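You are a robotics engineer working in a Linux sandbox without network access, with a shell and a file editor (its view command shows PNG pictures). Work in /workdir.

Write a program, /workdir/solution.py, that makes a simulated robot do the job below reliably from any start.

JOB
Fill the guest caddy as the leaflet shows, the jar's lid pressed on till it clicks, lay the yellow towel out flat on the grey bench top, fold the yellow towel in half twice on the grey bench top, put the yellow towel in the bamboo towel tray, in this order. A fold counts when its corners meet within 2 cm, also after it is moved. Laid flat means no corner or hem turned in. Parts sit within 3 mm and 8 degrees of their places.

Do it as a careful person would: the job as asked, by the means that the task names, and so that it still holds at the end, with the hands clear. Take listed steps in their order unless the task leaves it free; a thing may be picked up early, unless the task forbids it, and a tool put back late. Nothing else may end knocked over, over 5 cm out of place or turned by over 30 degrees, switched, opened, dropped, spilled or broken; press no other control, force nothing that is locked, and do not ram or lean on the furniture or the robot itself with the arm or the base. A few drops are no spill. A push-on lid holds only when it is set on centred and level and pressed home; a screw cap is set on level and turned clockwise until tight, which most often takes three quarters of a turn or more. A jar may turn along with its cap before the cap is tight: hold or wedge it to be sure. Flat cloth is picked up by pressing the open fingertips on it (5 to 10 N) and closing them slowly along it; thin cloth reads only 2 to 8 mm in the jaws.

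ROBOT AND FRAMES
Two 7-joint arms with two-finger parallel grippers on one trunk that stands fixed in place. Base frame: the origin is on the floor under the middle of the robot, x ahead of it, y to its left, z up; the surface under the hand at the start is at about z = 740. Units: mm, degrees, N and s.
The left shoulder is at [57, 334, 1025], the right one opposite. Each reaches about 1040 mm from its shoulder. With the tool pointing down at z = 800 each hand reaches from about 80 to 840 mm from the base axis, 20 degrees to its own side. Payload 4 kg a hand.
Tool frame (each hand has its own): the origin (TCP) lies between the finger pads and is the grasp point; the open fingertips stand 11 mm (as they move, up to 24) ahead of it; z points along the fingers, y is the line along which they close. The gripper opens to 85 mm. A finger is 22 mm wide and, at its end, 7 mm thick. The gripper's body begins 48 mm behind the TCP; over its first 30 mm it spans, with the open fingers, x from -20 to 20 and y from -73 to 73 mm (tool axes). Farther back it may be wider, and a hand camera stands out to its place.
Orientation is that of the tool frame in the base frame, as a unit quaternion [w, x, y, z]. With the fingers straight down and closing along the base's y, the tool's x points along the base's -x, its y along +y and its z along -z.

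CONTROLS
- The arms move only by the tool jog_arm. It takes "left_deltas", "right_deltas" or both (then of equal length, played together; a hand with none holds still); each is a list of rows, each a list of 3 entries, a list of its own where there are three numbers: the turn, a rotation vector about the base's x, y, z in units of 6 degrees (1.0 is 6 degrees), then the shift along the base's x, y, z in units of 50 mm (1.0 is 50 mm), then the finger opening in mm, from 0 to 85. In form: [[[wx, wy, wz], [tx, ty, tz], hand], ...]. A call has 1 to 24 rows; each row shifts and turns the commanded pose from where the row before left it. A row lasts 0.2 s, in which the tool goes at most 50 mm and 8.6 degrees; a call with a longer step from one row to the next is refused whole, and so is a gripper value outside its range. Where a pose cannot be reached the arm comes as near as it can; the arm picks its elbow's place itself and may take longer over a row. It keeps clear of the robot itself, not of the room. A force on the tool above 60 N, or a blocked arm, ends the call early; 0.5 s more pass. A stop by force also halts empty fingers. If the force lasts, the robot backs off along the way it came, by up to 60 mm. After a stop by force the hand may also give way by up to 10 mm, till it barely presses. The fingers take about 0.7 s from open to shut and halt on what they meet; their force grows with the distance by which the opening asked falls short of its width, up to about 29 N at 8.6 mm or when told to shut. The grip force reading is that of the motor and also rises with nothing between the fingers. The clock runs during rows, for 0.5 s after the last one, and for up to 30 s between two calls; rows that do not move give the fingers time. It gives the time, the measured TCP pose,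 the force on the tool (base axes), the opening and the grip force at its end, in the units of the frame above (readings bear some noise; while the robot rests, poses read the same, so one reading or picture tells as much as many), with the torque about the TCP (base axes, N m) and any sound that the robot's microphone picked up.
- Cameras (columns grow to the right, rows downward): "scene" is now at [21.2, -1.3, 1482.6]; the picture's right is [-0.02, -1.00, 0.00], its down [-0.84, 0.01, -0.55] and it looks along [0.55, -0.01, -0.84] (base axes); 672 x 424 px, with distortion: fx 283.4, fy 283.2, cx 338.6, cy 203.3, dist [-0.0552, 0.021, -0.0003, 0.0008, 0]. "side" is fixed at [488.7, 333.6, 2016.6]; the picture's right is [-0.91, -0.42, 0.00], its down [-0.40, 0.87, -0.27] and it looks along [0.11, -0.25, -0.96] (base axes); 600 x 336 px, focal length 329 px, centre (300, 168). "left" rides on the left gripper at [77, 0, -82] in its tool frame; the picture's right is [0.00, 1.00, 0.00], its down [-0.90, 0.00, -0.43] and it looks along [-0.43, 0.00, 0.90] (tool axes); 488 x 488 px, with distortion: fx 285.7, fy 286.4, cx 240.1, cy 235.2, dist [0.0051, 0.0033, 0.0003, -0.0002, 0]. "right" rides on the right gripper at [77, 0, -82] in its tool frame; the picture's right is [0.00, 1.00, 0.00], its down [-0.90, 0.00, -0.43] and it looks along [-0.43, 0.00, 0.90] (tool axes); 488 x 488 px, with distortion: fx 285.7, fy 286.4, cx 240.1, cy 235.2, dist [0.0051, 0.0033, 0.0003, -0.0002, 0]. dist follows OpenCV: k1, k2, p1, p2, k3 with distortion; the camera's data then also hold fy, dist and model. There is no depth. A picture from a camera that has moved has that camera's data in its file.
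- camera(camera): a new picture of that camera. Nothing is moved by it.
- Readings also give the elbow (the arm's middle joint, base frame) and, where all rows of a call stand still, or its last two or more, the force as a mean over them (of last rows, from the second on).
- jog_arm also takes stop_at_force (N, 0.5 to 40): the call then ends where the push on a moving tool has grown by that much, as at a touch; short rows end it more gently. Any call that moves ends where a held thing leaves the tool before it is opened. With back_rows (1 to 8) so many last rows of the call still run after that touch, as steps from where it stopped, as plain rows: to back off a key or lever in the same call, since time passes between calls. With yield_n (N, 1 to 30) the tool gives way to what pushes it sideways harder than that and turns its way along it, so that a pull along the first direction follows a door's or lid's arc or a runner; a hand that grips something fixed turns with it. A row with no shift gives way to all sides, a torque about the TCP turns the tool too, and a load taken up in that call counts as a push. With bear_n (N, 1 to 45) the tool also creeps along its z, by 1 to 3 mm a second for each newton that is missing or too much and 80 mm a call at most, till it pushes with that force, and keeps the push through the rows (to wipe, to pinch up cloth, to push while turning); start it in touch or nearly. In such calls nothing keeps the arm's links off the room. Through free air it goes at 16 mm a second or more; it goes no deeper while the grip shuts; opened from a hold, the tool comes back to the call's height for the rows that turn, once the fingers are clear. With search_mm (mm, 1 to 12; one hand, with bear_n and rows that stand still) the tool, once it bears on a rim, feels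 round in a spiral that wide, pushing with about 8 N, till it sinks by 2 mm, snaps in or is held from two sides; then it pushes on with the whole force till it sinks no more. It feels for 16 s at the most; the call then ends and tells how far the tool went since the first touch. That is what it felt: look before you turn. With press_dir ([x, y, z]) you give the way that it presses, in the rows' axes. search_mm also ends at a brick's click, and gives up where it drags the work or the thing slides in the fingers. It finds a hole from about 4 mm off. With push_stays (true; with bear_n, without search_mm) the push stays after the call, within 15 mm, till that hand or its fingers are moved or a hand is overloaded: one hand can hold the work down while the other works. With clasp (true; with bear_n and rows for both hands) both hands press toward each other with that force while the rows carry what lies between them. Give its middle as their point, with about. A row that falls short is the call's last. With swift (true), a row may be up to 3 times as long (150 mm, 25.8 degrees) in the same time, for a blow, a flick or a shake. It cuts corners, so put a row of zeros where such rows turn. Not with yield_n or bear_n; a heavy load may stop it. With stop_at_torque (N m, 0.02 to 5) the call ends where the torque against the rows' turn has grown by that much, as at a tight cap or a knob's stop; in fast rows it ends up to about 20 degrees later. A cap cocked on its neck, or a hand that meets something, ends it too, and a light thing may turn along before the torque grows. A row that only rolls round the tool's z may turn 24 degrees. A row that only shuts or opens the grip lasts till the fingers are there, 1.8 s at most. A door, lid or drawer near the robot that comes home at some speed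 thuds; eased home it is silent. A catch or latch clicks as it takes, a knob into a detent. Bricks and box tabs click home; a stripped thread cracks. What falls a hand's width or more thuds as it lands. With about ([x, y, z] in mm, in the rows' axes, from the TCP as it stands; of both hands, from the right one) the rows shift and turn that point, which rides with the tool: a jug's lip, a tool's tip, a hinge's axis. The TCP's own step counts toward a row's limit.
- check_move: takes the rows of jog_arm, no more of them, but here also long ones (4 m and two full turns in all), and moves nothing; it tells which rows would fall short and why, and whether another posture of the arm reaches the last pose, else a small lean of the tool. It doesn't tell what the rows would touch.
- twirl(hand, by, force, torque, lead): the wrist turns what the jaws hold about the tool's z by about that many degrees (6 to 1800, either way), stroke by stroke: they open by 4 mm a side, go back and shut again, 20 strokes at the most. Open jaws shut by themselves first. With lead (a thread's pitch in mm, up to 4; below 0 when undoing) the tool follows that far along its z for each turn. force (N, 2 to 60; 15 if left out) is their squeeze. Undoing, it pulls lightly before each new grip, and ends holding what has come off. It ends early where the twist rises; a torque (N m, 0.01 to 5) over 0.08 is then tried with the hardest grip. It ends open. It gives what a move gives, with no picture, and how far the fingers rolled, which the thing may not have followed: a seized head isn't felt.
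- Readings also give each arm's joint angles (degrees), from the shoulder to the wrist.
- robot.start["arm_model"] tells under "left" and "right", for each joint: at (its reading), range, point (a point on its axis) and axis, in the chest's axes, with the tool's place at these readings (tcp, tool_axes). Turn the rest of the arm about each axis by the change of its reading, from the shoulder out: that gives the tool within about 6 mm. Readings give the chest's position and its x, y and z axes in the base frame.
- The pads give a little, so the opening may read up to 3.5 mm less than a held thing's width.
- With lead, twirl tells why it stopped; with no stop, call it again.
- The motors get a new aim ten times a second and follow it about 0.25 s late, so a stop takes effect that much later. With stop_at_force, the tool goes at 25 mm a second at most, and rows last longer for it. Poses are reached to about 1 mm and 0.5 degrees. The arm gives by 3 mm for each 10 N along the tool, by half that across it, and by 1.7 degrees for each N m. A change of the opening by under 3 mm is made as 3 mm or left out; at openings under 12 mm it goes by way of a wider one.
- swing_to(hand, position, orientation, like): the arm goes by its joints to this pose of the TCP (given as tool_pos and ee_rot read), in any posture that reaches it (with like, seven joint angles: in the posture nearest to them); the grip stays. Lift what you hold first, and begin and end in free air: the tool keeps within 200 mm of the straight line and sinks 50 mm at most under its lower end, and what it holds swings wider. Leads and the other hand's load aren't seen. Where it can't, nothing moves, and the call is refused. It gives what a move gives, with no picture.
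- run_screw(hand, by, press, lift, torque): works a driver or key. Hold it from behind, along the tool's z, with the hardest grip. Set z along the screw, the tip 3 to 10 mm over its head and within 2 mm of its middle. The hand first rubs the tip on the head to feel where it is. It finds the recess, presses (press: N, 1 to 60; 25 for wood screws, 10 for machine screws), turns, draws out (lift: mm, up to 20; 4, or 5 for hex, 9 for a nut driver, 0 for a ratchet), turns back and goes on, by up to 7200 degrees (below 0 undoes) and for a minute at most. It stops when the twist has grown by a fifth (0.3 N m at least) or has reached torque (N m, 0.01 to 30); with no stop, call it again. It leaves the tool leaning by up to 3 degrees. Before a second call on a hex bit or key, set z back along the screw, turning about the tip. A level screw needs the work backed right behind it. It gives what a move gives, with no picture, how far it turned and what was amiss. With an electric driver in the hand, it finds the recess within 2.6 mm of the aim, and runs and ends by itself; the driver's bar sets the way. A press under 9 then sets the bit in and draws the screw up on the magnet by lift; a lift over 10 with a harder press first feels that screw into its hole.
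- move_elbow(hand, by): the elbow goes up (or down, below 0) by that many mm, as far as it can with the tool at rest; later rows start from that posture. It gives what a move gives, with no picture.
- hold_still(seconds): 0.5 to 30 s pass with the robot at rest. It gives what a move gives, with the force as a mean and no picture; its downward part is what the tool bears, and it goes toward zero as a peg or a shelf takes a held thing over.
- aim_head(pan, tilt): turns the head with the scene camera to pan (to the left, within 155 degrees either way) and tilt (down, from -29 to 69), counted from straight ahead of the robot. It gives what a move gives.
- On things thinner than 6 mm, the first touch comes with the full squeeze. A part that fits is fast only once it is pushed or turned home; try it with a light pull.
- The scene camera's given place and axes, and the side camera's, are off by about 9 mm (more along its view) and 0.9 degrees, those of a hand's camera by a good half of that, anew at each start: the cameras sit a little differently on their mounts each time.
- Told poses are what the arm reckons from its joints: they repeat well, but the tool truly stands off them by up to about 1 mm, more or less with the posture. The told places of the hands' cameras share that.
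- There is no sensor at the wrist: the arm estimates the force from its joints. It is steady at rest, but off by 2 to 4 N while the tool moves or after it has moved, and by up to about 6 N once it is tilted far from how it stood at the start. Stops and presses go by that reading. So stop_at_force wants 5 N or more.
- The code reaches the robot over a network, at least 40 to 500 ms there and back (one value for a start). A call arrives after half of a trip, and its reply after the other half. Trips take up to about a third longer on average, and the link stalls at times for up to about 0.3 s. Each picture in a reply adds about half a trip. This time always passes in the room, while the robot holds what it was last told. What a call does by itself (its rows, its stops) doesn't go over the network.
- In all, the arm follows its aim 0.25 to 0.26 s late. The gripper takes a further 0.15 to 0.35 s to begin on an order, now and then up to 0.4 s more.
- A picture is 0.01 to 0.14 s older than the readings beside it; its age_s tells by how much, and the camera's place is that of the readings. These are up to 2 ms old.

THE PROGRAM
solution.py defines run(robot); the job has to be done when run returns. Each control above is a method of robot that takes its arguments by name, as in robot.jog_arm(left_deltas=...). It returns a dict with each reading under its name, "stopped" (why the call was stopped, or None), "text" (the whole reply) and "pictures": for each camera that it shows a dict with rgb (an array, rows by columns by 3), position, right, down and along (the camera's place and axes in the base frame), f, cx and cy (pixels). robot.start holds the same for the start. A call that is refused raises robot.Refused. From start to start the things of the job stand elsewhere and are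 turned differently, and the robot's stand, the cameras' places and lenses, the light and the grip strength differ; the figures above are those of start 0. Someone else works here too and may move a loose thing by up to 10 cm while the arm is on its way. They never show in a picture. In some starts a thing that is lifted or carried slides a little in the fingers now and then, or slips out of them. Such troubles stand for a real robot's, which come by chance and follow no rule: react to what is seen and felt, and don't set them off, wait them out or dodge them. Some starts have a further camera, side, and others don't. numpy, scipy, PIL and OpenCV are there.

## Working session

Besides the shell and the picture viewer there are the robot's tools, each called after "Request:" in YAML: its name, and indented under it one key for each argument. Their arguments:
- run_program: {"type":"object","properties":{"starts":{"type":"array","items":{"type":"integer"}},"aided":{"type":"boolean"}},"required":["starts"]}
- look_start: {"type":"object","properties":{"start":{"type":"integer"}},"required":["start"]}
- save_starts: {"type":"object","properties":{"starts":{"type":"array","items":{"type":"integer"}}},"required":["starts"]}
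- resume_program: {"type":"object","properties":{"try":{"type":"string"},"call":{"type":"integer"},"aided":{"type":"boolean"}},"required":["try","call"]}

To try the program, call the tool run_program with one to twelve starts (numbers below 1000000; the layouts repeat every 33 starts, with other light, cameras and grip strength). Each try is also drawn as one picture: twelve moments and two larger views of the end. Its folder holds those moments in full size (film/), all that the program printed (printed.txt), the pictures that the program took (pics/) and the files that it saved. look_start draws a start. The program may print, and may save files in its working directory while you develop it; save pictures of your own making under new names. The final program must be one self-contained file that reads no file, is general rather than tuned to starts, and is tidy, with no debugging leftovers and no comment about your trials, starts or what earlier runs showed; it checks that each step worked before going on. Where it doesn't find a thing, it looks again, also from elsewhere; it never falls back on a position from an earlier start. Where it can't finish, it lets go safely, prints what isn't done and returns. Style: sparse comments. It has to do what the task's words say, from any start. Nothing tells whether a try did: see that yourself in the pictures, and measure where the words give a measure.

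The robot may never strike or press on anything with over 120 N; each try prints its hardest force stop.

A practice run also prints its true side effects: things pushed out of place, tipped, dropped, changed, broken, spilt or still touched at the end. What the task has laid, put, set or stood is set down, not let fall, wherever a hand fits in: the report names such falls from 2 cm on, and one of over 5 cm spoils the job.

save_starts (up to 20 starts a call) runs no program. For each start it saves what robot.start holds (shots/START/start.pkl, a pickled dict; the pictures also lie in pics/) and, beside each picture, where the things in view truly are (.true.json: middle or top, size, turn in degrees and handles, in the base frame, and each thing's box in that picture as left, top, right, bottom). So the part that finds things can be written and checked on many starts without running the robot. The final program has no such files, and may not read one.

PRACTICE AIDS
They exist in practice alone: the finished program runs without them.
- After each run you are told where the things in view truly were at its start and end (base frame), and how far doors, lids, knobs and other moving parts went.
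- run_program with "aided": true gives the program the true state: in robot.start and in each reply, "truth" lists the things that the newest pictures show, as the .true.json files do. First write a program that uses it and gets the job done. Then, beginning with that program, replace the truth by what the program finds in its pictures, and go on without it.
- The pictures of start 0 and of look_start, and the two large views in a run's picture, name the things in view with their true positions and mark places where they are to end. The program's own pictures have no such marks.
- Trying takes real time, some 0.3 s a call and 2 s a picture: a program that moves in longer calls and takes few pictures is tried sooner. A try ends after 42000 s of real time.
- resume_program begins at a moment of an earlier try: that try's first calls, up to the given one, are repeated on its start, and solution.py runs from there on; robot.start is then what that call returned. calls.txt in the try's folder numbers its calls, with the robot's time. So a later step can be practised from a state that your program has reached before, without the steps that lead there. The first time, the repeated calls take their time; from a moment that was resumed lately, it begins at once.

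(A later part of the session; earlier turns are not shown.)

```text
#5 jog_a t=11.3 w=36  r [ 677.3 -254.5  773.9] j[ 7 58  0 65  0 58 38] F[-0.5  0.   1.8] o36.0  
#6 jog_a t=15.8 w=77 {'bear_n': 7, 'press_dir': [0, 0, -1]} r [ 678.2 -254.6  768.1] j[ 7 58  0 65  0 57 38] F[-0.6  0.8  6.1] o2.0  
Traceback (most recent call last):
  File "solution.py", line 877, in run
    w.trail(c,vec(TRUTH['walnut guest caddy']['centre'][:2])); rig.picture('scene')
    ~~~~~~~^^^^^^^^^^^^^^^^^^^^^^^^^^^^^^^^^^^^^^^^^^^^^^^^^^
  File "solution.py", line 769, in trail
    self.pinch({self.rig.right: corner}, lambda hold: way)
    ~~~~~~~~~~^^^^^^^^^^^^^^^^^^^^^^^^^^^^^^^^^^^^^^^^^^^^
  File "solution.py", line 741, in pinch
    raise Trouble("the pinch caught no cloth")
<run_path>.Trouble: the pinch caught no cloth

start 3: the program crashed; ended at 79 s after 33 calls; force stops 0; side effects: guest towel is still touched; picture: runs/008_start3/film.png
truly, at the start (base frame, mm): walnut guest caddy middle [503.0, 121.0, 753.0], turned -66.0 degrees; green shampoo bottle middle [734.0, 358.0, 786.0], turned -88.0 degrees; yellow conditioner bottle middle [731.0, 448.0, 786.0], turned -88.0 degrees; blue shower gel bottle middle [735.0, 313.0, 786.0], turned -88.0 degrees; pink body milk bottle middle [732.0, 403.0, 786.0], turned -88.0 degrees; cotton pad jar middle [673.0, 402.0, 769.0], turned -17.0 degrees; white tumbler middle [665.0, 331.0, 785.0], turned -88.0 degrees; guest soap dish middle [529.0, 410.0, 754.0], turned -88.0 degrees; lavender soap bar middle [595.0, 419.0, 758.0], turned -88.0 degrees; wooden jar lid middle [595.0, 329.0, 754.0], turned -88.0 degrees; yellow towel middle [712.0, -177.0, 762.0], its own corners [[684.0, -70.0, 744.0], [633.0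, -192.0, 748.0], [611.0, -315.0, 744.0], [739.0, -98.0, 785.0]], 26% lying open; grey bench top top [600.0, -60.0, 740.0], turned -90.0 degrees; bamboo towel tray top [630.0, -500.0, 746.0], turned -90.0 degrees; cream toiletries tray middle [628.0, 375.0, 746.0], turned -88.0 degrees; bamboo towel tray middle [630.0, -500.0, 754.0], turned -90.0 degrees
truly, at the end (base frame, mm): walnut guest caddy middle [503.0, 121.0, 753.0], turned -66.0 degrees; green shampoo bottle middle [734.0, 358.0, 786.0], turned -88.0 degrees; yellow conditioner bottle middle [731.0, 448.0, 786.0], turned -88.0 degrees; blue shower gel bottle middle [735.0, 313.0, 786.0], turned -88.0 degrees; pink body milk bottle middle [732.0, 403.0, 786.0], turned -88.0 degrees; cotton pad jar middle [673.0, 402.0, 769.0], turned -17.0 degrees; white tumbler middle [665.0, 331.0, 785.0], turned -88.0 degrees; guest soap dish middle [529.0, 410.0, 754.0], turned -88.0 degrees; lavender soap bar middle [595.0, 419.0, 758.0], turned -88.0 degrees; wooden jar lid middle [595.0, 329.0, 754.0], turned -88.0 degrees; yellow towel middle [329.0, -213.0, 748.0], its own corners [[277.0, 18.0, 763.0], [472.0, -143.0, 743.0], [284.0, -467.0, 743.0], [272.0, -195.0, 743.0]], 55% lying open; grey bench top top [600.0, -60.0, 740.0], turned -90.0 degrees; bamboo towel tray top [630.0, -500.0, 746.0], turned -90.0 degrees
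490, -474, 1059], [432, -201, 975]]', 0.25, 1065.0)
#22 jog_a t=51.0 w=517  l [ 560.5  -22.3 1033.2] j[ 30  46 -14  40  10  94  51] F[-0.9  2.9  0. ] o4.3 r [ 559.5 -443.9 1033.7] j[-34  34 -38  69  20  84  88] F[ 1.  -0.1  0.7] o4.3  
#23 hold_ t=52.7 w=535 {'seconds': 1} l [ 560.2  -22.4 1033.1] j[ 30  46 -14  41  10  94  51] F[-1.1  2.8 -0.2] o4.3 r [ 559.9 -444.5 1033.8] j[-34  34 -38  69  20  84  88] F[ 0.2 -0.7  0.5] o4.3  
#24 jog_a t=56.7 w=584  l [280.1 -22.4 778.4] j[ 49  38 -12 112  14  31  19] F[0.  1.1 2. ] o4.3 r [ 282.3 -445.8  781. ] j[-48  33 -27 134  32  28  84] F[ 0.2 -0.4 -0.2] o4.3  
#25 camera scene ('[[277, 18, 763], [475, -160, 743], [280, -474, 765], [275, -200, 743]]', 0.53, 775.0)
#26 jog_a t=58.1 w=602  r [ 282.7 -445.8  781.1] j[-48  33 -27 134  32  28  84] F[-0.1 -0.3 -0.2] o36.5  
#27 jog_a t=59.3 w=615  r [ 282.7 -445.2  881.3] j[-62  18 -42 127  15  48  99] F[ 0.   0.7 -1. ] o36.5  
#28 jog_a t=62.1 w=646  r [ 422.3 -237.8 1139.8] j[-34  18 -60  77   8  94  96] F[ 0.8 -2.2 -1.1] o36.5  
#29 camera right ('[[277, 18, 763], [474, -160, 743], [276, -472, 743], [275, -200, 743]]', 0.55, 768.0)
   outline area 25665 blind 0.02 [ 261. -459.] a60 s16/14 [ 330. -412.] a97 s25/64 [ 369. -345.] a17 s36/32 [396. -82.] a81 s111/27 [259. -82.] a125 s53/42 [ 279. -278.] a99 s21/47 [ 317. -260.] a81 s19/26 [ 289. -323.] a43 s17/15 [ 275. -352.] a108 s71/20
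#30 camera scene ('[[277, 18, 763], [474, -160, 743], [276, -472, 743], [275, -200, 743]]', 0.55, 768.0)
peak [395.9 -82.5] 130.3734465671111
   plan 6.9 [('right', 0, 18)]
#31 jog_a t=71.6 w=758  r [371.5 -84.5 876. ] j[ 16  37 -26  95   6  66 -37] F[ 1.3 -0.5  1.2] o36.5  
#32 jog_a t=73.0 w=776  r [370.9 -85.1 775.1] j[ 17  48 -23  99  10  52 -38] F[ 2.  -2.3 -0.5] o36.5  
#33 jog_a t=79.0 w=850 {'bear_n': 7, 'press_dir': [0, 0, -1]} r [371.3 -85.5 769.4] j[ 17  48 -23  99  10  52 -38] F[ 0.8 -2.1  6.9] o0.0  
Traceback (most recent call last):
  File "solution.py", line 883, in run
    w.lay_flat({R:c}); w.park(L)
    ~~~~~~~~~~^^^^^^^
  File "solution.py", line 797, in lay_flat
    self.pinch(corners, path)
    ~~~~~~~~~~^^^^^^^^^^^^^^^
  File "solution.py", line 741, in pinch
    raise Trouble("the pinch caught no cloth")
<run_path>.Trouble: the pinch caught no cloth

start 4: the program crashed; ended at 95 s after 36 calls; force stops 0; side effects: guest towel is still touched; picture: runs/008_start4/film.png
truly, at the start (base frame, mm): walnut guest caddy middle [569.0, 158.0, 753.0], turned 158.0 degrees; green shampoo bottle middle [729.0, 414.0, 786.0], turned -92.0 degrees; yellow conditioner bottle middle [732.0, 504.0, 786.0], turned -92.0 degrees; blue shower gel bottle middle [728.0, 369.0, 786.0], turned -92.0 degrees; pink body milk bottle middle [731.0, 459.0, 786.0], turned -92.0 degrees; cotton pad jar middle [661.0, 487.0, 769.0], turned -92.0 degrees; white tumbler middle [673.0, 413.0, 785.0], turned -85.0 degrees; guest soap dish middle [528.0, 479.0, 754.0], turned -92.0 degrees; lavender soap bar middle [594.0, 484.0, 758.0], turned -92.0 degrees; wooden jar lid middle [589.0, 394.0, 754.0], turned -92.0 degrees; yellow towel middle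 [611.0, -77.0, 762.0], its own corners [[554.0, 22.0, 747.0], [543.0, -120.0, 756.0], [542.0, -227.0, 747.0], [637.0, 1.0, 769.0]], 26% lying open; grey bench top top [600.0, -10.0, 740.0], turned -90.0 degrees; bamboo towel tray top [630.0, -450.0, 746.0], turned -90.0 degrees; cream toiletries tray middle [625.0, 438.0, 746.0], turned -92.0 degrees
truly, at the end (base frame, mm): walnut guest caddy middle [569.0, 158.0, 753.0], turned 158.0 degrees; green shampoo bottle middle [729.0, 414.0, 786.0], turned -92.0 degrees; yellow conditioner bottle middle [732.0, 504.0, 786.0], turned -92.0 degrees; blue shower gel bottle middle [728.0, 369.0, 786.0], turned -92.0 degrees; pink body milk bottle middle [731.0, 459.0, 786.0], turned -92.0 degrees; cotton pad jar middle [661.0, 487.0, 769.0], turned -92.0 degrees; white tumbler middle [673.0, 413.0, 785.0], turned -85.0 degrees; guest soap dish middle [528.0, 479.0, 754.0], turned -92.0 degrees; lavender soap bar middle [594.0, 484.0, 758.0], turned -92.0 degrees; wooden jar lid middle [589.0, 394.0, 754.0], turned -92.0 degrees; yellow towel middle [344.0, -192.0, 748.0], its own corners [[277.0, 54.0, 764.0], [481.0, -101.0, 743.0], [292.0, -437.0, 759.0], [487.0, -270.0, 743.0]], 51% lying open; grey bench top top [600.0, -10.0, 740.0], turned -90.0 degrees; bamboo towel tray top [630.0, -450.0, 746.0], turned -90.0 degrees; bamboo towel tray middle [630.0, -450.0, 754.0], turned -90.0 degrees
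2  98] F[ 1.3  0.1 -0.4] o4.0  
#24 camera scene ('[[486, 55, 1060], [482, -110, 849], [502, -433, 1060], [503, -268, 836]]', 0.23, 1068.0)
#25 jog_a t=70.6 w=547  l [ 560.2   20.9 1034.1] j[ 25  42 -17  49  11  91  52] F[-1.1 -0.1 -1.5] o6.0 r [ 560.1 -399.4 1034.1] j[-11  28  -6  72   3  80  95] F[-0.3 -0.7  0.3] o4.0  
#26 hold_ t=72.5 w=563 {'seconds': 1} l [ 560.1   20.7 1033.9] j[ 25  42 -17  49  11  91  52] F[ 0.6 -0.8 -1.2] o6.0 r [ 560.1 -399.5 1033.4] j[-11  28  -6  72   3  80  95] F[-0.4 -0.2 -0.3] o4.0  
#27 jog_a t=76.8 w=611  l [279.7  21.2 778.5] j[ 45  36 -13 119  17  27  20] F[ 1.   0.6 -0.1] o6.0 r [ 283.6 -400.4  782.5] j[-21  30  -4 136   4  25 103] F[ 2.1 -1.6 -0.4] o4.0  
#28 camera scene ('[[277, 54, 764], [476, -106, 753], [294, -432, 766], [486, -272, 743]]', 0.53, 774.0)
#29 jog_a t=79.1 w=636  r [ 283.8 -400.3  782.5] j[-21  30  -4 135   4  25 103] F[ 1.9 -1.9 -0.3] o36.0  
#30 jog_a t=80.6 w=650  r [ 283.7 -399.3  883.2] j[-24  13  -7 129   2  48 105] F[ 0.7 -1.2 -1. ] o36.0  
#31 jog_a t=83.7 w=678  r [ 422.4 -187.7 1139.8] j[ -2  13 -23  76  -3  94 100] F[-0.1 -2.9 -0.7] o36.0  
#32 camera right ('[[277, 54, 764], [476, -106, 753], [276, -437, 764], [486, -271, 743]]', 0.54, 770.0)
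   outline area 59163 blind 0.00 [ 276. -432.] a55 s41/18 [ 489. -259.] a94 s89/219 [482. -96.] a90 s184/94 [304.  17.] a92 s23/43 [273.  -0.] a107 s409/26
#33 camera scene ('[[277, 54, 764], [476, -106, 753], [276, -437, 764], [486, -271, 743]]', 0.54, 770.0)
peak [481.5 -95.6] 232.9118916728356
   plan 1.0 [('right', 180, 0)]
#34 jog_a t=88.7 w=727  r [ 455.1 -103.5  872.5] j[  8  36 -33  98  23  53 147] F[ 1.2 -0.9 -0.1] o36.0  
#35 jog_a t=90.6 w=742  r [ 455.4 -104.3  772.3] j[ 12  45 -27 104  31  39 141] F[ 1.3 -0.7  1.3] o36.0  
#36 jog_a t=95.2 w=788 {'bear_n': 7, 'press_dir': [0, 0, -1]} r [ 456.1 -103.6  767.6] j[ 12  46 -27 103  31  38 141] F[-0.2 -0.5  7.9] o0.0  
Traceback (most recent call last):
  File "solution.py", line 883, in run
    w.lay_flat({R:c}); w.park(L)
    ~~~~~~~~~~^^^^^^^
  File "solution.py", line 797, in lay_flat
    self.pinch(corners, path)
    ~~~~~~~~~~^^^^^^^^^^^^^^^
  File "solution.py", line 741, in pinch
    raise Trouble("the pinch caught no cloth")
<run_path>.Trouble: the pinch caught no cloth

start 5: the program crashed; ended at 74 s after 33 calls; force stops 0; side effects: guest towel is still touched; picture: runs/008_start5/film.png
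truly, at the start (base frame, mm): walnut guest caddy middle [529.0, 145.0, 753.0], turned -112.0 degrees; green shampoo bottle middle [725.0, 400.0, 786.0], turned -90.0 degrees; yellow conditioner bottle middle [725.0, 490.0, 786.0], turned -90.0 degrees; blue shower gel bottle middle [725.0, 355.0, 786.0], turned -90.0 degrees; pink body milk bottle middle [725.0, 445.0, 786.0], turned -90.0 degrees; cotton pad jar middle [669.0, 443.0, 769.0], turned 75.0 degrees; white tumbler middle [655.0, 375.0, 785.0], turned -90.0 degrees; guest soap dish middle [522.0, 458.0, 754.0], turned -90.0 degrees; lavender soap bar middle [588.0, 465.0, 758.0], turned -90.0 degrees; wooden jar lid middle [585.0, 375.0, 754.0], turned -90.0 degrees; yellow towel middle [615.0, -117.0, 763.0], its own corners [[594.0, 1.0, 743.0], [533.0, -116.0, 754.0], [491.0, -220.0, 746.0], [659.0, -27.0, 766.0]], 26% lying open; grey bench top top [600.0, -10.0, 740.0], turned -90.0 degrees; bamboo towel tray top [630.0, -450.0, 746.0], turned -90.0 degrees; cream toiletries tray middle [620.0, 420.0, 746.0], turned -90.0 degrees; bamboo towel tray middle [630.0, -450.0, 754.0], turned -90.0 degrees
truly, at the end (base frame, mm): walnut guest caddy middle [529.0, 145.0, 753.0], turned -112.0 degrees; green shampoo bottle middle [725.0, 400.0, 786.0], turned -90.0 degrees; yellow conditioner bottle middle [725.0, 490.0, 786.0], turned -90.0 degrees; blue shower gel bottle middle [725.0, 355.0, 786.0], turned -90.0 degrees; pink body milk bottle middle [725.0, 445.0, 786.0], turned -90.0 degrees; cotton pad jar middle [669.0, 443.0, 769.0], turned 75.0 degrees; white tumbler middle [655.0, 375.0, 785.0], turned -90.0 degrees; guest soap dish middle [522.0, 458.0, 754.0], turned -90.0 degrees;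 lavender soap bar middle [588.0, 465.0, 758.0], turned -90.0 degrees; wooden jar lid middle [585.0, 375.0, 754.0], turned -90.0 degrees; yellow towel middle [352.0, -178.0, 748.0], its own corners [[279.0, 58.0, 765.0], [504.0, -102.0, 743.0], [295.0, -424.0, 760.0], [481.0, -243.0, 743.0]], 52% lying open; grey bench top top [600.0, -10.0, 740.0], turned -90.0 degrees; bamboo towel tray top [630.0, -450.0, 746.0], turned -90.0 degrees; bamboo towel tray middle [630.0, -450.0, 754.0], turned -90.0 degrees
6] o4.8 r [ 489.9 -397.6 1073.9] j[-14  17  -6  81   2  82  98] F[0.5 0.2 0.8] o3.7  
#21 camera scene ('[[488, 59, 1061], [494, -107, 822], [491, -419, 1063], [485, -242, 838]]', 0.19, 1063.0)
#22 jog_a t=49.9 w=434  l [ 559.6   31.3 1033.5] j[ 15  45 -43  50  29  93  44] F[-1.4  0.3  1.8] o4.8 r [ 560.5 -397.7 1034.3] j[-11  28  -6  72   3  80  95] F[-0.9  0.4  0.6] o3.7  
#23 hold_ t=51.5 w=452 {'seconds': 1} l [ 559.4   31.6 1033.4] j[ 14  45 -43  50  29  93  44] F[-1.4  1.   0.5] o4.8 r [ 560.1 -397.6 1034.2] j[-11  28  -6  72   3  80  95] F[-0.4 -0.3 -0.2] o3.7  
#24 jog_a t=55.3 w=494  l [280.   30.7 778.5] j[ 30  40 -33 119  40  32  -2] F[1.5 1.4 1.1] o4.8 r [ 282.8 -400.1  782.3] j[-20  30  -4 136   4  25 103] F[ 0.6  0.6 -0.1] o3.7  
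#25 camera scene ('[[278, 59, 765], [501, -106, 743], [282, -421, 770], [481, -244, 743]]', 0.52, 775.0)
#26 jog_a t=56.7 w=510  r [ 283.3 -400.2  782.6] j[-20  30  -4 136   4  25 103] F[0.6 0.4 0.2] o35.5  
#27 jog_a t=58.0 w=523  r [ 283.3 -400.2  882.3] j[-23  13  -6 129   2  48 105] F[-0.7  0.1  0. ] o35.5  
#28 jog_a t=60.6 w=548  r [ 422.2 -187.  1140.2] j[ -2  13 -23  76  -3  94 100] F[0.3 0.7 0.3] o35.5  
#29 camera right ('[[279, 59, 765], [501, -106, 743], [274, -421, 769], [481, -244, 743]]', 0.53, 775.0)
   outline area 61537 blind 0.03 [ 265. -428.] a40 s136/48 [ 482. -238.] a92 s59/204 [501. -97.] a92 s234/105
#30 camera scene ('[[279, 59, 765], [501, -106, 743], [274, -421, 769], [481, -244, 743]]', 0.53, 775.0)
peak [501.  -96.9] 255.20504858596834
   plan 1.6 [('right', 180, 0)]
#31 jog_a t=63.9 w=585  r [ 475.1 -103.3  873.2] j[  8  37 -32  95  22  55 145] F[-0.9  0.1 -0.3] o35.5  
#32 jog_a t=65.2 w=600  r [ 475.4 -102.9  773.2] j[ 12  46 -26 100  29  41 139] F[-0.2  0.7  1.4] o35.5  
#33 jog_a t=73.8 w=710 {'bear_n': 7, 'press_dir': [0, 0, -1]} r [ 475.6 -102.5  767.8] j[ 12  47 -26 100  30  40 138] F[-1.2  0.   7.1] o0.0  
Traceback (most recent call last):
  File "solution.py", line 883, in run
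    w.lay_flat({R:c}); w.park(L)
    ~~~~~~~~~~^^^^^^^
  File "solution.py", line 797, in lay_flat
    self.pinch(corners, path)
    ~~~~~~~~~~^^^^^^^^^^^^^^^
  File "solution.py", line 741, in pinch
    raise Trouble("the pinch caught no cloth")
<run_path>.Trouble: the pinch caught no cloth

start 6: the program crashed; ended at 68 s after 33 calls; force stops 0; side effects: guest towel is still touched; picture: runs/008_start6/film.png
truly, at the start (base frame, mm): walnut guest caddy middle [578.0, 163.0, 753.0], turned 163.0 degrees; green shampoo bottle middle [736.0, 409.0, 786.0], turned -85.0 degrees; yellow conditioner bottle middle [728.0, 499.0, 786.0], turned -85.0 degrees; blue shower gel bottle middle [740.0, 364.0, 786.0], turned -85.0 degrees; pink body milk bottle middle [732.0, 454.0, 786.0], turned -85.0 degrees; cotton pad jar middle [660.0, 473.0, 769.0], turned -85.0 degrees; white tumbler middle [668.0, 378.0, 785.0], turned -85.0 degrees; guest soap dish middle [529.0, 450.0, 754.0], turned -85.0 degrees; lavender soap bar middle [594.0, 462.0, 758.0], turned -85.0 degrees; wooden jar lid middle [598.0, 372.0, 754.0], turned -85.0 degrees; yellow towel middle [735.0, -127.0, 761.0], its own corners [[697.0, -27.0, 753.0], [663.0, -150.0, 745.0], [657.0, -274.0, 746.0], [755.0, -40.0, 770.0]], 26% lying open; grey bench top top [600.0, -10.0, 740.0], turned -90.0 degrees; bamboo towel tray top [630.0, -450.0, 746.0], turned -90.0 degrees; cream toiletries tray middle [629.0, 420.0, 746.0], turned -85.0 degrees
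truly, at the end (base frame, mm): walnut guest caddy middle [578.0, 163.0, 753.0], turned 163.0 degrees; green shampoo bottle middle [736.0, 409.0, 786.0], turned -85.0 degrees; yellow conditioner bottle middle [728.0, 499.0, 786.0], turned -85.0 degrees; blue shower gel bottle middle [740.0, 364.0, 786.0], turned -85.0 degrees; pink body milk bottle middle [732.0, 454.0, 786.0], turned -85.0 degrees; cotton pad jar middle [660.0, 473.0, 769.0], turned -85.0 degrees; white tumbler middle [668.0, 378.0, 785.0], turned -85.0 degrees; guest soap dish middle [529.0, 450.0, 754.0], turned -85.0 degrees; lavender soap bar middle [594.0, 462.0, 758.0], turned -85.0 degrees; wooden jar lid middle [598.0, 372.0, 754.0], turned -85.0 degrees; yellow towel middle [356.0, -184.0, 746.0], its own corners [[280.0, 59.0, 764.0], [506.0, -105.0, 743.0], [305.0, -432.0, 751.0], [492.0, -256.0, 748.0]], 54% lying open; grey bench top top [600.0, -10.0, 740.0], turned -90.0 degrees; bamboo towel tray top [630.0, -450.0, 746.0], turned -90.0 degrees; bamboo towel tray middle [630.0, -450.0, 754.0], turned -90.0 degrees
.7 -399.4 1074.4] j[  1  17  14  82  -4  82 104] F[-0.2  0.8 -1.8] o3.6  
#21 camera scene ('[[490, 59, 1061], [504, -111, 827], [487, -430, 1056], [489, -259, 825]]', 0.23, 1061.0)
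#22 jog_a t=48.3 w=438  l [ 560.2   29.4 1033.3] j[ 18  43 -31  51  21  91  48] F[-1.   2.3 -2.1] o3.6 r [ 560.3 -399.4 1033.7] j[  0  28  13  73  -6  80 103] F[-1.4 -0.2 -0.7] o3.6  
#23 hold_ t=49.9 w=456 {'seconds': 1} l [ 559.9   29.5 1033.1] j[ 18  43 -31  51  21  91  48] F[-1.3  2.3 -2.4] o3.6 r [ 559.8 -399.4 1033.2] j[  0  28  13  73  -6  80 103] F[ 0.5  0.7 -1.3] o3.6  
#24 jog_a t=53.8 w=504  l [279.4  30.2 778. ] j[ 38  37 -22 120  29  28   8] F[-1.6  0.2 -1.7] o3.6 r [ 284.  -400.8  783.1] j[-10  30  10 136 -11  26 120] F[-0.1 -1.2 -0.5] o3.6  
#25 camera scene ('[[279, 59, 764], [503, -112, 743], [278, -431, 763], [491, -260, 748]]', 0.55, 767.0)
#26 jog_a t=55.4 w=524  r [ 284.6 -400.9  782.3] j[-10  30  10 136 -11  26 120] F[ 0.4 -0.2 -0.7] o36.4  
#27 jog_a t=56.6 w=537  r [ 284.7 -400.8  882.5] j[ -6  13  14 129  -4  48 112] F[-1.2 -1.2 -2.9] o36.4  
#28 jog_a t=59.3 w=565  r [ 422.1 -186.8 1141.2] j[ 13  12  -2  76  -7  94 104] F[-0.2 -0.8 -1.7] o36.4  
#29 camera right ('[[280, 59, 764], [503, -112, 743], [271, -431, 762], [491, -260, 748]]', 0.56, 764.0)
   outline area 64281 blind 0.02 [ 267. -437.] a40 s107/58 [ 494. -260.] a93 s70/239 [ 505. -111.] a94 s244/100
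#30 camera scene ('[[280, 59, 764], [503, -112, 743], [271, -431, 762], [491, -260, 748]]', 0.56, 764.0)
peak [ 504.5 -111. ] 265.1113898707241
   plan 1.1 [('right', 180, 0)]
#31 jog_a t=63.0 w=602  r [ 478.8 -117.   872.3] j[ 19  33 -12  96   9  51 158] F[ 0.2 -0.8 -1.5] o36.4  
#32 jog_a t=64.4 w=614  r [ 480.1 -116.9  772.4] j[ 20  43 -11 100  13  37 156] F[-0.8 -0.6 -0.7] o36.4  
#33 jog_a t=68.1 w=661 {'bear_n': 7, 'press_dir': [0, 0, -1]} r [ 480.3 -116.1  768.2] j[ 19  44 -11 101  13  36 155] F[-1.9  1.6  5.6] o0.0  
Traceback (most recent call last):
  File "solution.py", line 883, in run
    w.lay_flat({R:c}); w.park(L)
    ~~~~~~~~~~^^^^^^^
  File "solution.py", line 797, in lay_flat
    self.pinch(corners, path)
    ~~~~~~~~~~^^^^^^^^^^^^^^^
  File "solution.py", line 741, in pinch
    raise Trouble("the pinch caught no cloth")
<run_path>.Trouble: the pinch caught no cloth

start 7: the program crashed; ended at 84 s after 33 calls; force stops 0; side effects: guest towel is still touched; picture: runs/008_start7/film.png
truly, at the start (base frame, mm): walnut guest caddy middle [608.0, 111.0, 753.0], turned -171.0 degrees; green shampoo bottle middle [742.0, 424.0, 786.0], turned -90.0 degrees; yellow conditioner bottle middle [742.0, 514.0, 786.0], turned -90.0 degrees; blue shower gel bottle middle [741.0, 379.0, 786.0], turned -90.0 degrees; pink body milk bottle middle [742.0, 469.0, 786.0], turned -90.0 degrees; cotton pad jar middle [672.0, 495.0, 769.0], turned -90.0 degrees; white tumbler middle [671.0, 400.0, 785.0], turned -90.0 degrees; guest soap dish middle [539.0, 484.0, 754.0], turned -90.0 degrees; lavender soap bar middle [605.0, 490.0, 758.0], turned -90.0 degrees; wooden jar lid middle [601.0, 400.0, 754.0], turned -90.0 degrees; yellow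 towel middle [739.0, -125.0, 763.0], its own corners [[710.0, -19.0, 752.0], [660.0, -134.0, 752.0], [640.0, -254.0, 747.0], [772.0, -46.0, 780.0]], 26% lying open; grey bench top top [600.0, -10.0, 740.0], turned -90.0 degrees; bamboo towel tray top [630.0, -450.0, 746.0], turned -90.0 degrees; cream toiletries tray middle [637.0, 445.0, 746.0], turned -90.0 degrees
truly, at the end (base frame, mm): walnut guest caddy middle [608.0, 111.0, 753.0], turned -171.0 degrees; green shampoo bottle middle [742.0, 424.0, 786.0], turned -90.0 degrees; yellow conditioner bottle middle [742.0, 514.0, 786.0], turned -90.0 degrees; blue shower gel bottle middle [741.0, 379.0, 786.0], turned -90.0 degrees; pink body milk bottle middle [742.0, 469.0, 786.0], turned -90.0 degrees; cotton pad jar middle [672.0, 495.0, 769.0], turned -90.0 degrees; white tumbler middle [671.0, 400.0, 785.0], turned -90.0 degrees; guest soap dish middle [539.0, 484.0, 754.0], turned -90.0 degrees; lavender soap bar middle [605.0, 490.0, 758.0], turned -90.0 degrees; wooden jar lid middle [601.0, 400.0, 754.0], turned -90.0 degrees; yellow towel middle [354.0, -181.0, 747.0], its own corners [[281.0, 55.0, 758.0], [515.0, -107.0, 743.0], [301.0, -428.0, 763.0], [486.0, -228.0, 745.0]], 54% lying open; grey bench top top [600.0, -10.0, 740.0], turned -90.0 degrees; bamboo towel tray top [630.0, -450.0, 746.0], turned -90.0 degrees; bamboo towel tray middle [630.0, -450.0, 754.0], turned -90.0 degrees
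3 -399.4 1074.6] j[-10  17   0  81   0  82  99] F[-1.5  1.1  0.5] o4.4  
#21 camera scene ('[[491, 55, 1055], [515, -113, 815], [490, -423, 1059], [516, -234, 842]]', 0.23, 1062.0)
#22 jog_a t=62.6 w=585  l [ 560.3   29.1 1033.5] j[ 18  44 -34  50  23  92  47] F[-0.6 -1.2 -0.5] o3.7 r [ 561.1 -399.3 1034.1] j[-8 28 -1 72  0 80 98] F[-2.5  0.5  0. ] o4.4  
#23 hold_ t=64.3 w=602 {'seconds': 1} l [ 560.1   29.4 1033.4] j[ 18  44 -34  50  23  92  47] F[ 0.  -0.6 -0.7] o3.7 r [ 560.4 -399.4 1033.8] j[-8 28 -1 72  0 80 98] F[-2.1  1.1  0.7] o4.4  
#24 jog_a t=68.3 w=647  l [279.9  29.4 778.5] j[ 35  38 -26 119  33  30   5] F[0.8 0.1 0.2] o3.7 r [ 283.6 -400.5  781.6] j[-18  30   0 136   0  25 108] F[0.8 0.7 1.5] o4.4  
#25 camera scene ('[[281, 55, 758], [512, -111, 743], [281, -423, 765], [485, -233, 745]]', 0.55, 772.0)
#26 jog_a t=70.2 w=672  r [ 283.9 -400.6  781.8] j[-18  30   0 136   0  25 108] F[0.5 0.7 1.5] o36.4  
#27 jog_a t=71.7 w=688  r [ 283.  -400.9  881.9] j[-19  13  -1 129   0  48 108] F[-0.6  0.8  1.1] o36.4  
#28 jog_a t=74.6 w=721  r [ 423.  -187.1 1140.1] j[  2  13 -18  76  -4  94 101] F[-1.7 -0.7  0.1] o36.4  
#29 camera right ('[[281, 56, 758], [512, -111, 743], [276, -426, 756], [485, -233, 745]]', 0.55, 772.0)
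   outline area 63228 blind 0.02 [ 262. -435.] a44 s294/50 [ 479. -234.] a93 s39/288 [ 508. -111.] a92 s249/105 [268.   2.] a133 s72/24
#30 camera scene ('[[281, 56, 758], [512, -111, 743], [276, -426, 756], [485, -233, 745]]', 0.55, 772.0)
peak [ 507.6 -111.2] 267.3324525777651
   plan 1.2 [('right', 180, 0)]
#31 jog_a t=78.3 w=768  r [ 482.  -116.6  872.2] j[  9  36 -27  95  19  54 149] F[-0.5  1.   0.9] o36.4  
#32 jog_a t=79.9 w=784  r [ 481.5 -117.1  773.6] j[ 12  45 -23 100  26  40 143] F[-1.3  0.1  1.6] o36.4  
#33 jog_a t=83.6 w=829 {'bear_n': 7, 'press_dir': [0, 0, -1]} r [ 481.9 -116.4  767.4] j[ 12  46 -22 101  26  38 143] F[-3.1  1.7  7.2] o0.0  
Traceback (most recent call last):
  File "solution.py", line 883, in run
    w.lay_flat({R:c}); w.park(L)
    ~~~~~~~~~~^^^^^^^
  File "solution.py", line 797, in lay_flat
    self.pinch(corners, path)
    ~~~~~~~~~~^^^^^^^^^^^^^^^
  File "solution.py", line 741, in pinch
    raise Trouble("the pinch caught no cloth")
<run_path>.Trouble: the pinch caught no cloth

start 8: the program crashed; ended at 79 s after 33 calls; force stops 0; side effects: guest towel is still touched; picture: runs/008_start8/film.png
truly, at the start (base frame, mm): walnut guest caddy middle [597.0, 161.0, 753.0], turned 23.0 degrees; green shampoo bottle middle [735.0, 401.0, 786.0], turned -91.0 degrees; yellow conditioner bottle middle [736.0, 491.0, 786.0], turned -91.0 degrees; blue shower gel bottle middle [734.0, 356.0, 786.0], turned -91.0 degrees; pink body milk bottle middle [736.0, 446.0, 786.0], turned -91.0 degrees; cotton pad jar middle [666.0, 472.0, 769.0], turned -91.0 degrees; white tumbler middle [665.0, 377.0, 785.0], turned -91.0 degrees; guest soap dish middle [533.0, 462.0, 754.0], turned -91.0 degrees; lavender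 soap bar middle [599.0, 468.0, 758.0], turned -91.0 degrees; wooden jar lid middle [595.0, 378.0, 754.0], turned -91.0 degrees; yellow towel middle [628.0, -79.0, 761.0], its own corners [[611.0, 33.0, 746.0], [538.0, -79.0, 752.0], [510.0, -194.0, 746.0], [678.0, 8.0, 764.0]], 26% lying open; grey bench top top [600.0, -10.0, 740.0], turned -90.0 degrees; bamboo towel tray top [630.0, -450.0, 746.0], turned -90.0 degrees; cream toiletries tray middle [630.0, 422.0, 746.0], turned -91.0 degrees; bamboo towel tray middle [630.0, -450.0, 754.0], turned -90.0 degrees
truly, at the end (base frame, mm): walnut guest caddy middle [597.0, 161.0, 753.0], turned 23.0 degrees; green shampoo bottle middle [735.0, 401.0, 786.0], turned -91.0 degrees; yellow conditioner bottle middle [736.0, 491.0, 786.0], turned -91.0 degrees; blue shower gel bottle middle [734.0, 356.0, 786.0], turned -91.0 degrees; pink body milk bottle middle [736.0, 446.0, 786.0], turned -91.0 degrees; cotton pad jar middle [666.0, 472.0, 769.0], turned -91.0 degrees; white tumbler middle [665.0, 377.0, 785.0], turned -91.0 degrees; guest soap dish middle [533.0, 462.0, 754.0], turned -91.0 degrees; lavender soap bar middle [599.0, 468.0, 758.0], turned -91.0 degrees; wooden jar lid middle [595.0, 378.0, 754.0], turned -91.0 degrees; yellow towel middle [349.0, -181.0, 749.0], its own corners [[274.0, 58.0, 743.0], [496.0, -111.0, 748.0], [293.0, -432.0, 755.0], [402.0, -230.0, 743.0]], 48% lying open; grey bench top top [600.0, -10.0, 740.0], turned -90.0 degrees; bamboo towel tray top [630.0, -450.0, 746.0], turned -90.0 degrees; bamboo towel tray middle [630.0, -450.0, 754.0], turned -90.0 degrees
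 0 81  0 82 99] F[-1.4  0.   0. ] o3.0  
#21 camera scene ('[[482, 55, 1037], [483, -111, 837], [476, -424, 1044], [468, -230, 837]]', 0.23, 1066.0)
#22 jog_a t=57.5 w=604  l [ 559.7   19.4 1034.4] j[ 22  43 -25  48  17  92  50] F[-2.1 -1.2 -2.4] o7.6 r [ 560.  -398.6 1034.4] j[-8 28  0 72  0 80 98] F[-1.5  0.9  0.2] o3.0  
#23 hold_ t=59.3 w=621 {'seconds': 1} l [ 559.9   19.9 1034.6] j[ 22  43 -24  48  17  92  50] F[-2.5 -1.5 -1.8] o7.6 r [ 560.5 -398.9 1033.9] j[-8 28  0 72  0 80 98] F[-0.7  2.6 -0.1] o3.0  
#24 jog_a t=63.3 w=670  l [279.8  20.6 778. ] j[ 41  37 -18 118  23  28  13] F[ 0.4 -0.2 -2. ] o7.6 r [ 283.6 -400.   782. ] j[-18  30   0 136   0  25 108] F[-1.5  3.   0.4] o3.0  
#25 camera scene ('[[274, 59, 743], [489, -112, 753], [268, -426, 751], [401, -232, 742]]', 0.5, 775.0)
#26 jog_a t=65.2 w=695  r [ 284.1 -400.2  782.3] j[-18  30   0 136   0  25 108] F[-1.1  2.3 -0.1] o36.5  
#27 jog_a t=66.6 w=713  r [ 283.1 -399.9  881.9] j[-19  13  -1 129   0  48 108] F[-0.4 -0.3 -1. ] o36.5  
#28 jog_a t=69.5 w=748  r [ 422.2 -187.  1139.7] j[  2  12 -18  76  -4  94 100] F[-2.2  0.5  0.9] o36.5  
#29 camera right ('[[274, 59, 743], [489, -112, 754], [271, -428, 749], [401, -232, 742]]', 0.51, 775.0)
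   outline area 54969 blind 0.00 [ 267. -437.] a43 s242/256 [ 443. -275.] a128 s73/233 [ 489. -118.] a95 s235/104 [291.  16.] a67 s24/232 [262. -22.] a107 s53/26
#30 camera scene ('[[274, 59, 743], [489, -112, 754], [271, -428, 749], [401, -232, 742]]', 0.51, 775.0)
peak [ 488.7 -117.6] 250.50619470735438
   plan 1.0 [('right', 180, 0)]
#31 jog_a t=73.5 w=798  r [ 463.7 -123.3  872. ] j[  9  34 -28  99  19  52 149] F[-0.7  1.8 -0.1] o36.5  
#32 jog_a t=75.0 w=814  r [ 463.1 -123.1  772.8] j[ 14  43 -20 104  23  37 144] F[0.3 0.8 1.2] o36.5  
#33 jog_a t=79.4 w=871 {'bear_n': 7, 'press_dir': [0, 0, -1]} r [ 463.6 -121.4  767.2] j[ 14  44 -20 105  24  35 143] F[-0.2  2.   6.1] o0.0  
Traceback (most recent call last):
  File "solution.py", line 883, in run
    w.lay_flat({R:c}); w.park(L)
    ~~~~~~~~~~^^^^^^^
  File "solution.py", line 797, in lay_flat
    self.pinch(corners, path)
    ~~~~~~~~~~^^^^^^^^^^^^^^^
  File "solution.py", line 741, in pinch
    raise Trouble("the pinch caught no cloth")
<run_path>.Trouble: the pinch caught no cloth

start 9: the program crashed; ended at 82 s after 34 calls; force stops 0; side effects: guest towel is still touched; picture: runs/008_start9/film.png
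truly, at the start (base frame, mm): walnut guest caddy middle [553.0, 152.0, 753.0], turned 177.0 degrees; green shampoo bottle middle [724.0, 414.0, 786.0], turned -93.0 degrees; yellow conditioner bottle middle [729.0, 504.0, 786.0], turned -93.0 degrees; blue shower gel bottle middle [722.0, 369.0, 786.0], turned -93.0 degrees; pink body milk bottle middle [726.0, 459.0, 786.0], turned -93.0 degrees; cotton pad jar middle [658.0, 487.0, 769.0], turned -93.0 degrees; white tumbler middle [653.0, 392.0, 785.0], turned -93.0 degrees; guest soap dish middle [524.0, 482.0, 754.0], turned -93.0 degrees; lavender soap bar middle [591.0, 486.0, 758.0], turned -93.0 degrees; wooden jar lid middle [583.0, 396.0, 754.0], turned -93.0 degrees; yellow towel middle [652.0, -84.0, 761.0], its own corners [[649.0, 27.0, 745.0], [567.0, -80.0, 747.0], [529.0, -192.0, 747.0], [699.0, 6.0, 768.0]], 26% lying open; grey bench top top [600.0, -10.0, 740.0], turned -90.0 degrees; bamboo towel tray top [630.0, -450.0, 746.0], turned -90.0 degrees; cream toiletries tray middle [620.0, 439.0, 746.0], turned -93.0 degrees
truly, at the end (base frame, mm): walnut guest caddy middle [553.0, 152.0, 753.0], turned 177.0 degrees; green shampoo bottle middle [724.0, 414.0, 786.0], turned -93.0 degrees; yellow conditioner bottle middle [729.0, 504.0, 786.0], turned -93.0 degrees; blue shower gel bottle middle [722.0, 369.0, 786.0], turned -93.0 degrees; pink body milk bottle middle [726.0, 459.0, 786.0], turned -93.0 degrees; cotton pad jar middle [658.0, 487.0, 769.0], turned -93.0 degrees; white tumbler middle [653.0, 392.0, 785.0], turned -93.0 degrees; guest soap dish middle [524.0, 482.0, 754.0], turned -93.0 degrees; lavender soap bar middle [591.0, 486.0, 758.0], turned -93.0 degrees; wooden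 jar lid middle [583.0, 396.0, 754.0], turned -93.0 degrees; yellow towel middle [359.0, -179.0, 755.0], its own corners [[323.0, 19.0, 834.0], [511.0, -97.0, 743.0], [310.0, -428.0, 745.0], [435.0, -191.0, 743.0]], 45% lying open; grey bench top top [600.0, -10.0, 740.0], turned -90.0 degrees; bamboo towel tray top [630.0, -450.0, 746.0], turned -90.0 degrees; bamboo towel tray middle [630.0, -450.0, 754.0], turned -90.0 degrees
F[-1.9  0.8 -0.7] o3.6  
#25 camera scene ('[[279, 54, 766], [502, -107, 743], [282, -421, 769], [434, -192, 743]]', 0.43, 776.0)
#26 jog_a t=62.4 w=619  r [ 284.3 -399.8  783.2] j[ -9  30  12 136 -12  26 121] F[-0.7  0.3  0.2] o36.0  
#27 jog_a t=63.7 w=632  r [ 284.2 -400.8  884. ] j[ -4  13  16 129  -4  48 113] F[-1.3  0.9  0.3] o36.0  
#28 jog_a t=66.6 w=660  r [ 422.2 -186.  1139. ] j[ 15  12  -1  77  -7  94 104] F[-2.2  1.2 -0.8] o35.5  
#29 camera right ('[[279, 54, 766], [502, -107, 743], [301, -426, 745], [434, -192, 743]]', 0.45, 775.0)
   outline area 51234 blind 0.03 [ 269. -401.] a121 s32/175 [ 294. -427.] a86 s115/35 [ 419. -265.] a131 s29/152 [ 498. -104.] a93 s234/160
#30 camera scene ('[[279, 54, 766], [502, -107, 743], [301, -426, 745], [434, -192, 743]]', 0.45, 775.0)
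peak [ 497.6 -104.2] 256.61132434492333
   plan 1.0 [('right', 180, 0)]
#31 jog_a t=70.1 w=692  r [ 472.3 -108.7  872.3] j[ 20  33 -11  96   8  51 156] F[-1.7  2.3 -0.2] o36.0  
#32 jog_a t=71.6 w=705  r [ 471.5 -109.9  773. ] j[ 23  43  -8 102  10  37 154] F[-1.1  1.6 -0.9] o35.5  
#33 jog_a t=80.3 w=798 {'bear_n': 7, 'press_dir': [0, 0, -1]} r [ 471.6 -108.6  767.7] j[ 23  43  -8 102  10  35 154] F[-1.4  1.   6.7] o5.3  
#34 jog_a t=82.0 w=818  l [317.3  -2.1 847.1] j[ 35  32 -24 107  18  44  37] F[ 0.5 -0.2  0.3] o4.1 r [ 437.3 -179.4  835.2] j[ 18  30  -6 111   5  39 144] F[-0.9  1.7 -0.5] o0.0 stopped in row 4 (right hand): the held thing left the tool; the commanded pose is now the measured one 
Traceback (most recent call last):
  File "solution.py", line 883, in run
    w.lay_flat({R:c}); w.park(L)
    ~~~~~~~~~~^^^^^^^
  File "solution.py", line 798, in lay_flat
    self.carry(path, slice(2))
    ~~~~~~~~~~^^^^^^^^^^^^^^^^
  File "solution.py", line 744, in carry
    self.rig.move({hand: [hold.pose(spot) for spot in path(hold)[part]] for hand, hold in self.holds.items()},
    ~~~~~~~~~~~~~^^^^^^^^^^^^^^^^^^^^^^^^^^^^^^^^^^^^^^^^^^^^^^^^^^^^^^^^^^^^^^^^^^^^^^^^^^^^^^^^^^^^^^^^^^^^^
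  File "solution.py", line 431, in move
    raise Trouble(self.stopped)
<run_path>.Trouble: stopped in row 4 (right hand): the held thing left the tool; the commanded pose is now the measured one

start 10: the program crashed; ended at 102 s after 46 calls; force stops 0; side effects: none; picture: runs/008_start10/film.png
truly, at the start (base frame, mm): walnut guest caddy middle [636.0, 179.0, 753.0], turned 169.0 degrees; green shampoo bottle middle [725.0, 400.0, 786.0], turned -90.0 degrees; yellow conditioner bottle middle [725.0, 490.0, 786.0], turned -90.0 degrees; blue shower gel bottle middle [725.0, 355.0, 786.0], turned -90.0 degrees; pink body milk bottle middle [725.0, 445.0, 786.0], turned -90.0 degrees; cotton pad jar middle [655.0, 470.0, 769.0], turned -90.0 degrees; white tumbler middle [655.0, 375.0, 785.0], turned -90.0 degrees; guest soap dish middle [522.0, 458.0, 754.0], turned -90.0 degrees; lavender soap bar middle [588.0, 465.0, 758.0], turned -90.0 degrees; wooden jar lid middle [585.0, 375.0, 754.0], turned -90.0 degrees; yellow towel middle [741.0, -127.0, 762.0], its own corners [[725.0, -16.0, 745.0], [658.0, -133.0, 750.0], [632.0, -249.0, 747.0], [772.0, -33.0, 774.0]], 26% lying open; grey bench top top [600.0, -10.0, 740.0], turned -90.0 degrees; bamboo towel tray top [630.0, -450.0, 746.0], turned -90.0 degrees; cream toiletries tray middle [620.0, 420.0, 746.0], turned -90.0 degrees; guest caddy leaflet middle [884.0, 191.0, 873.0], turned -92.0 degrees
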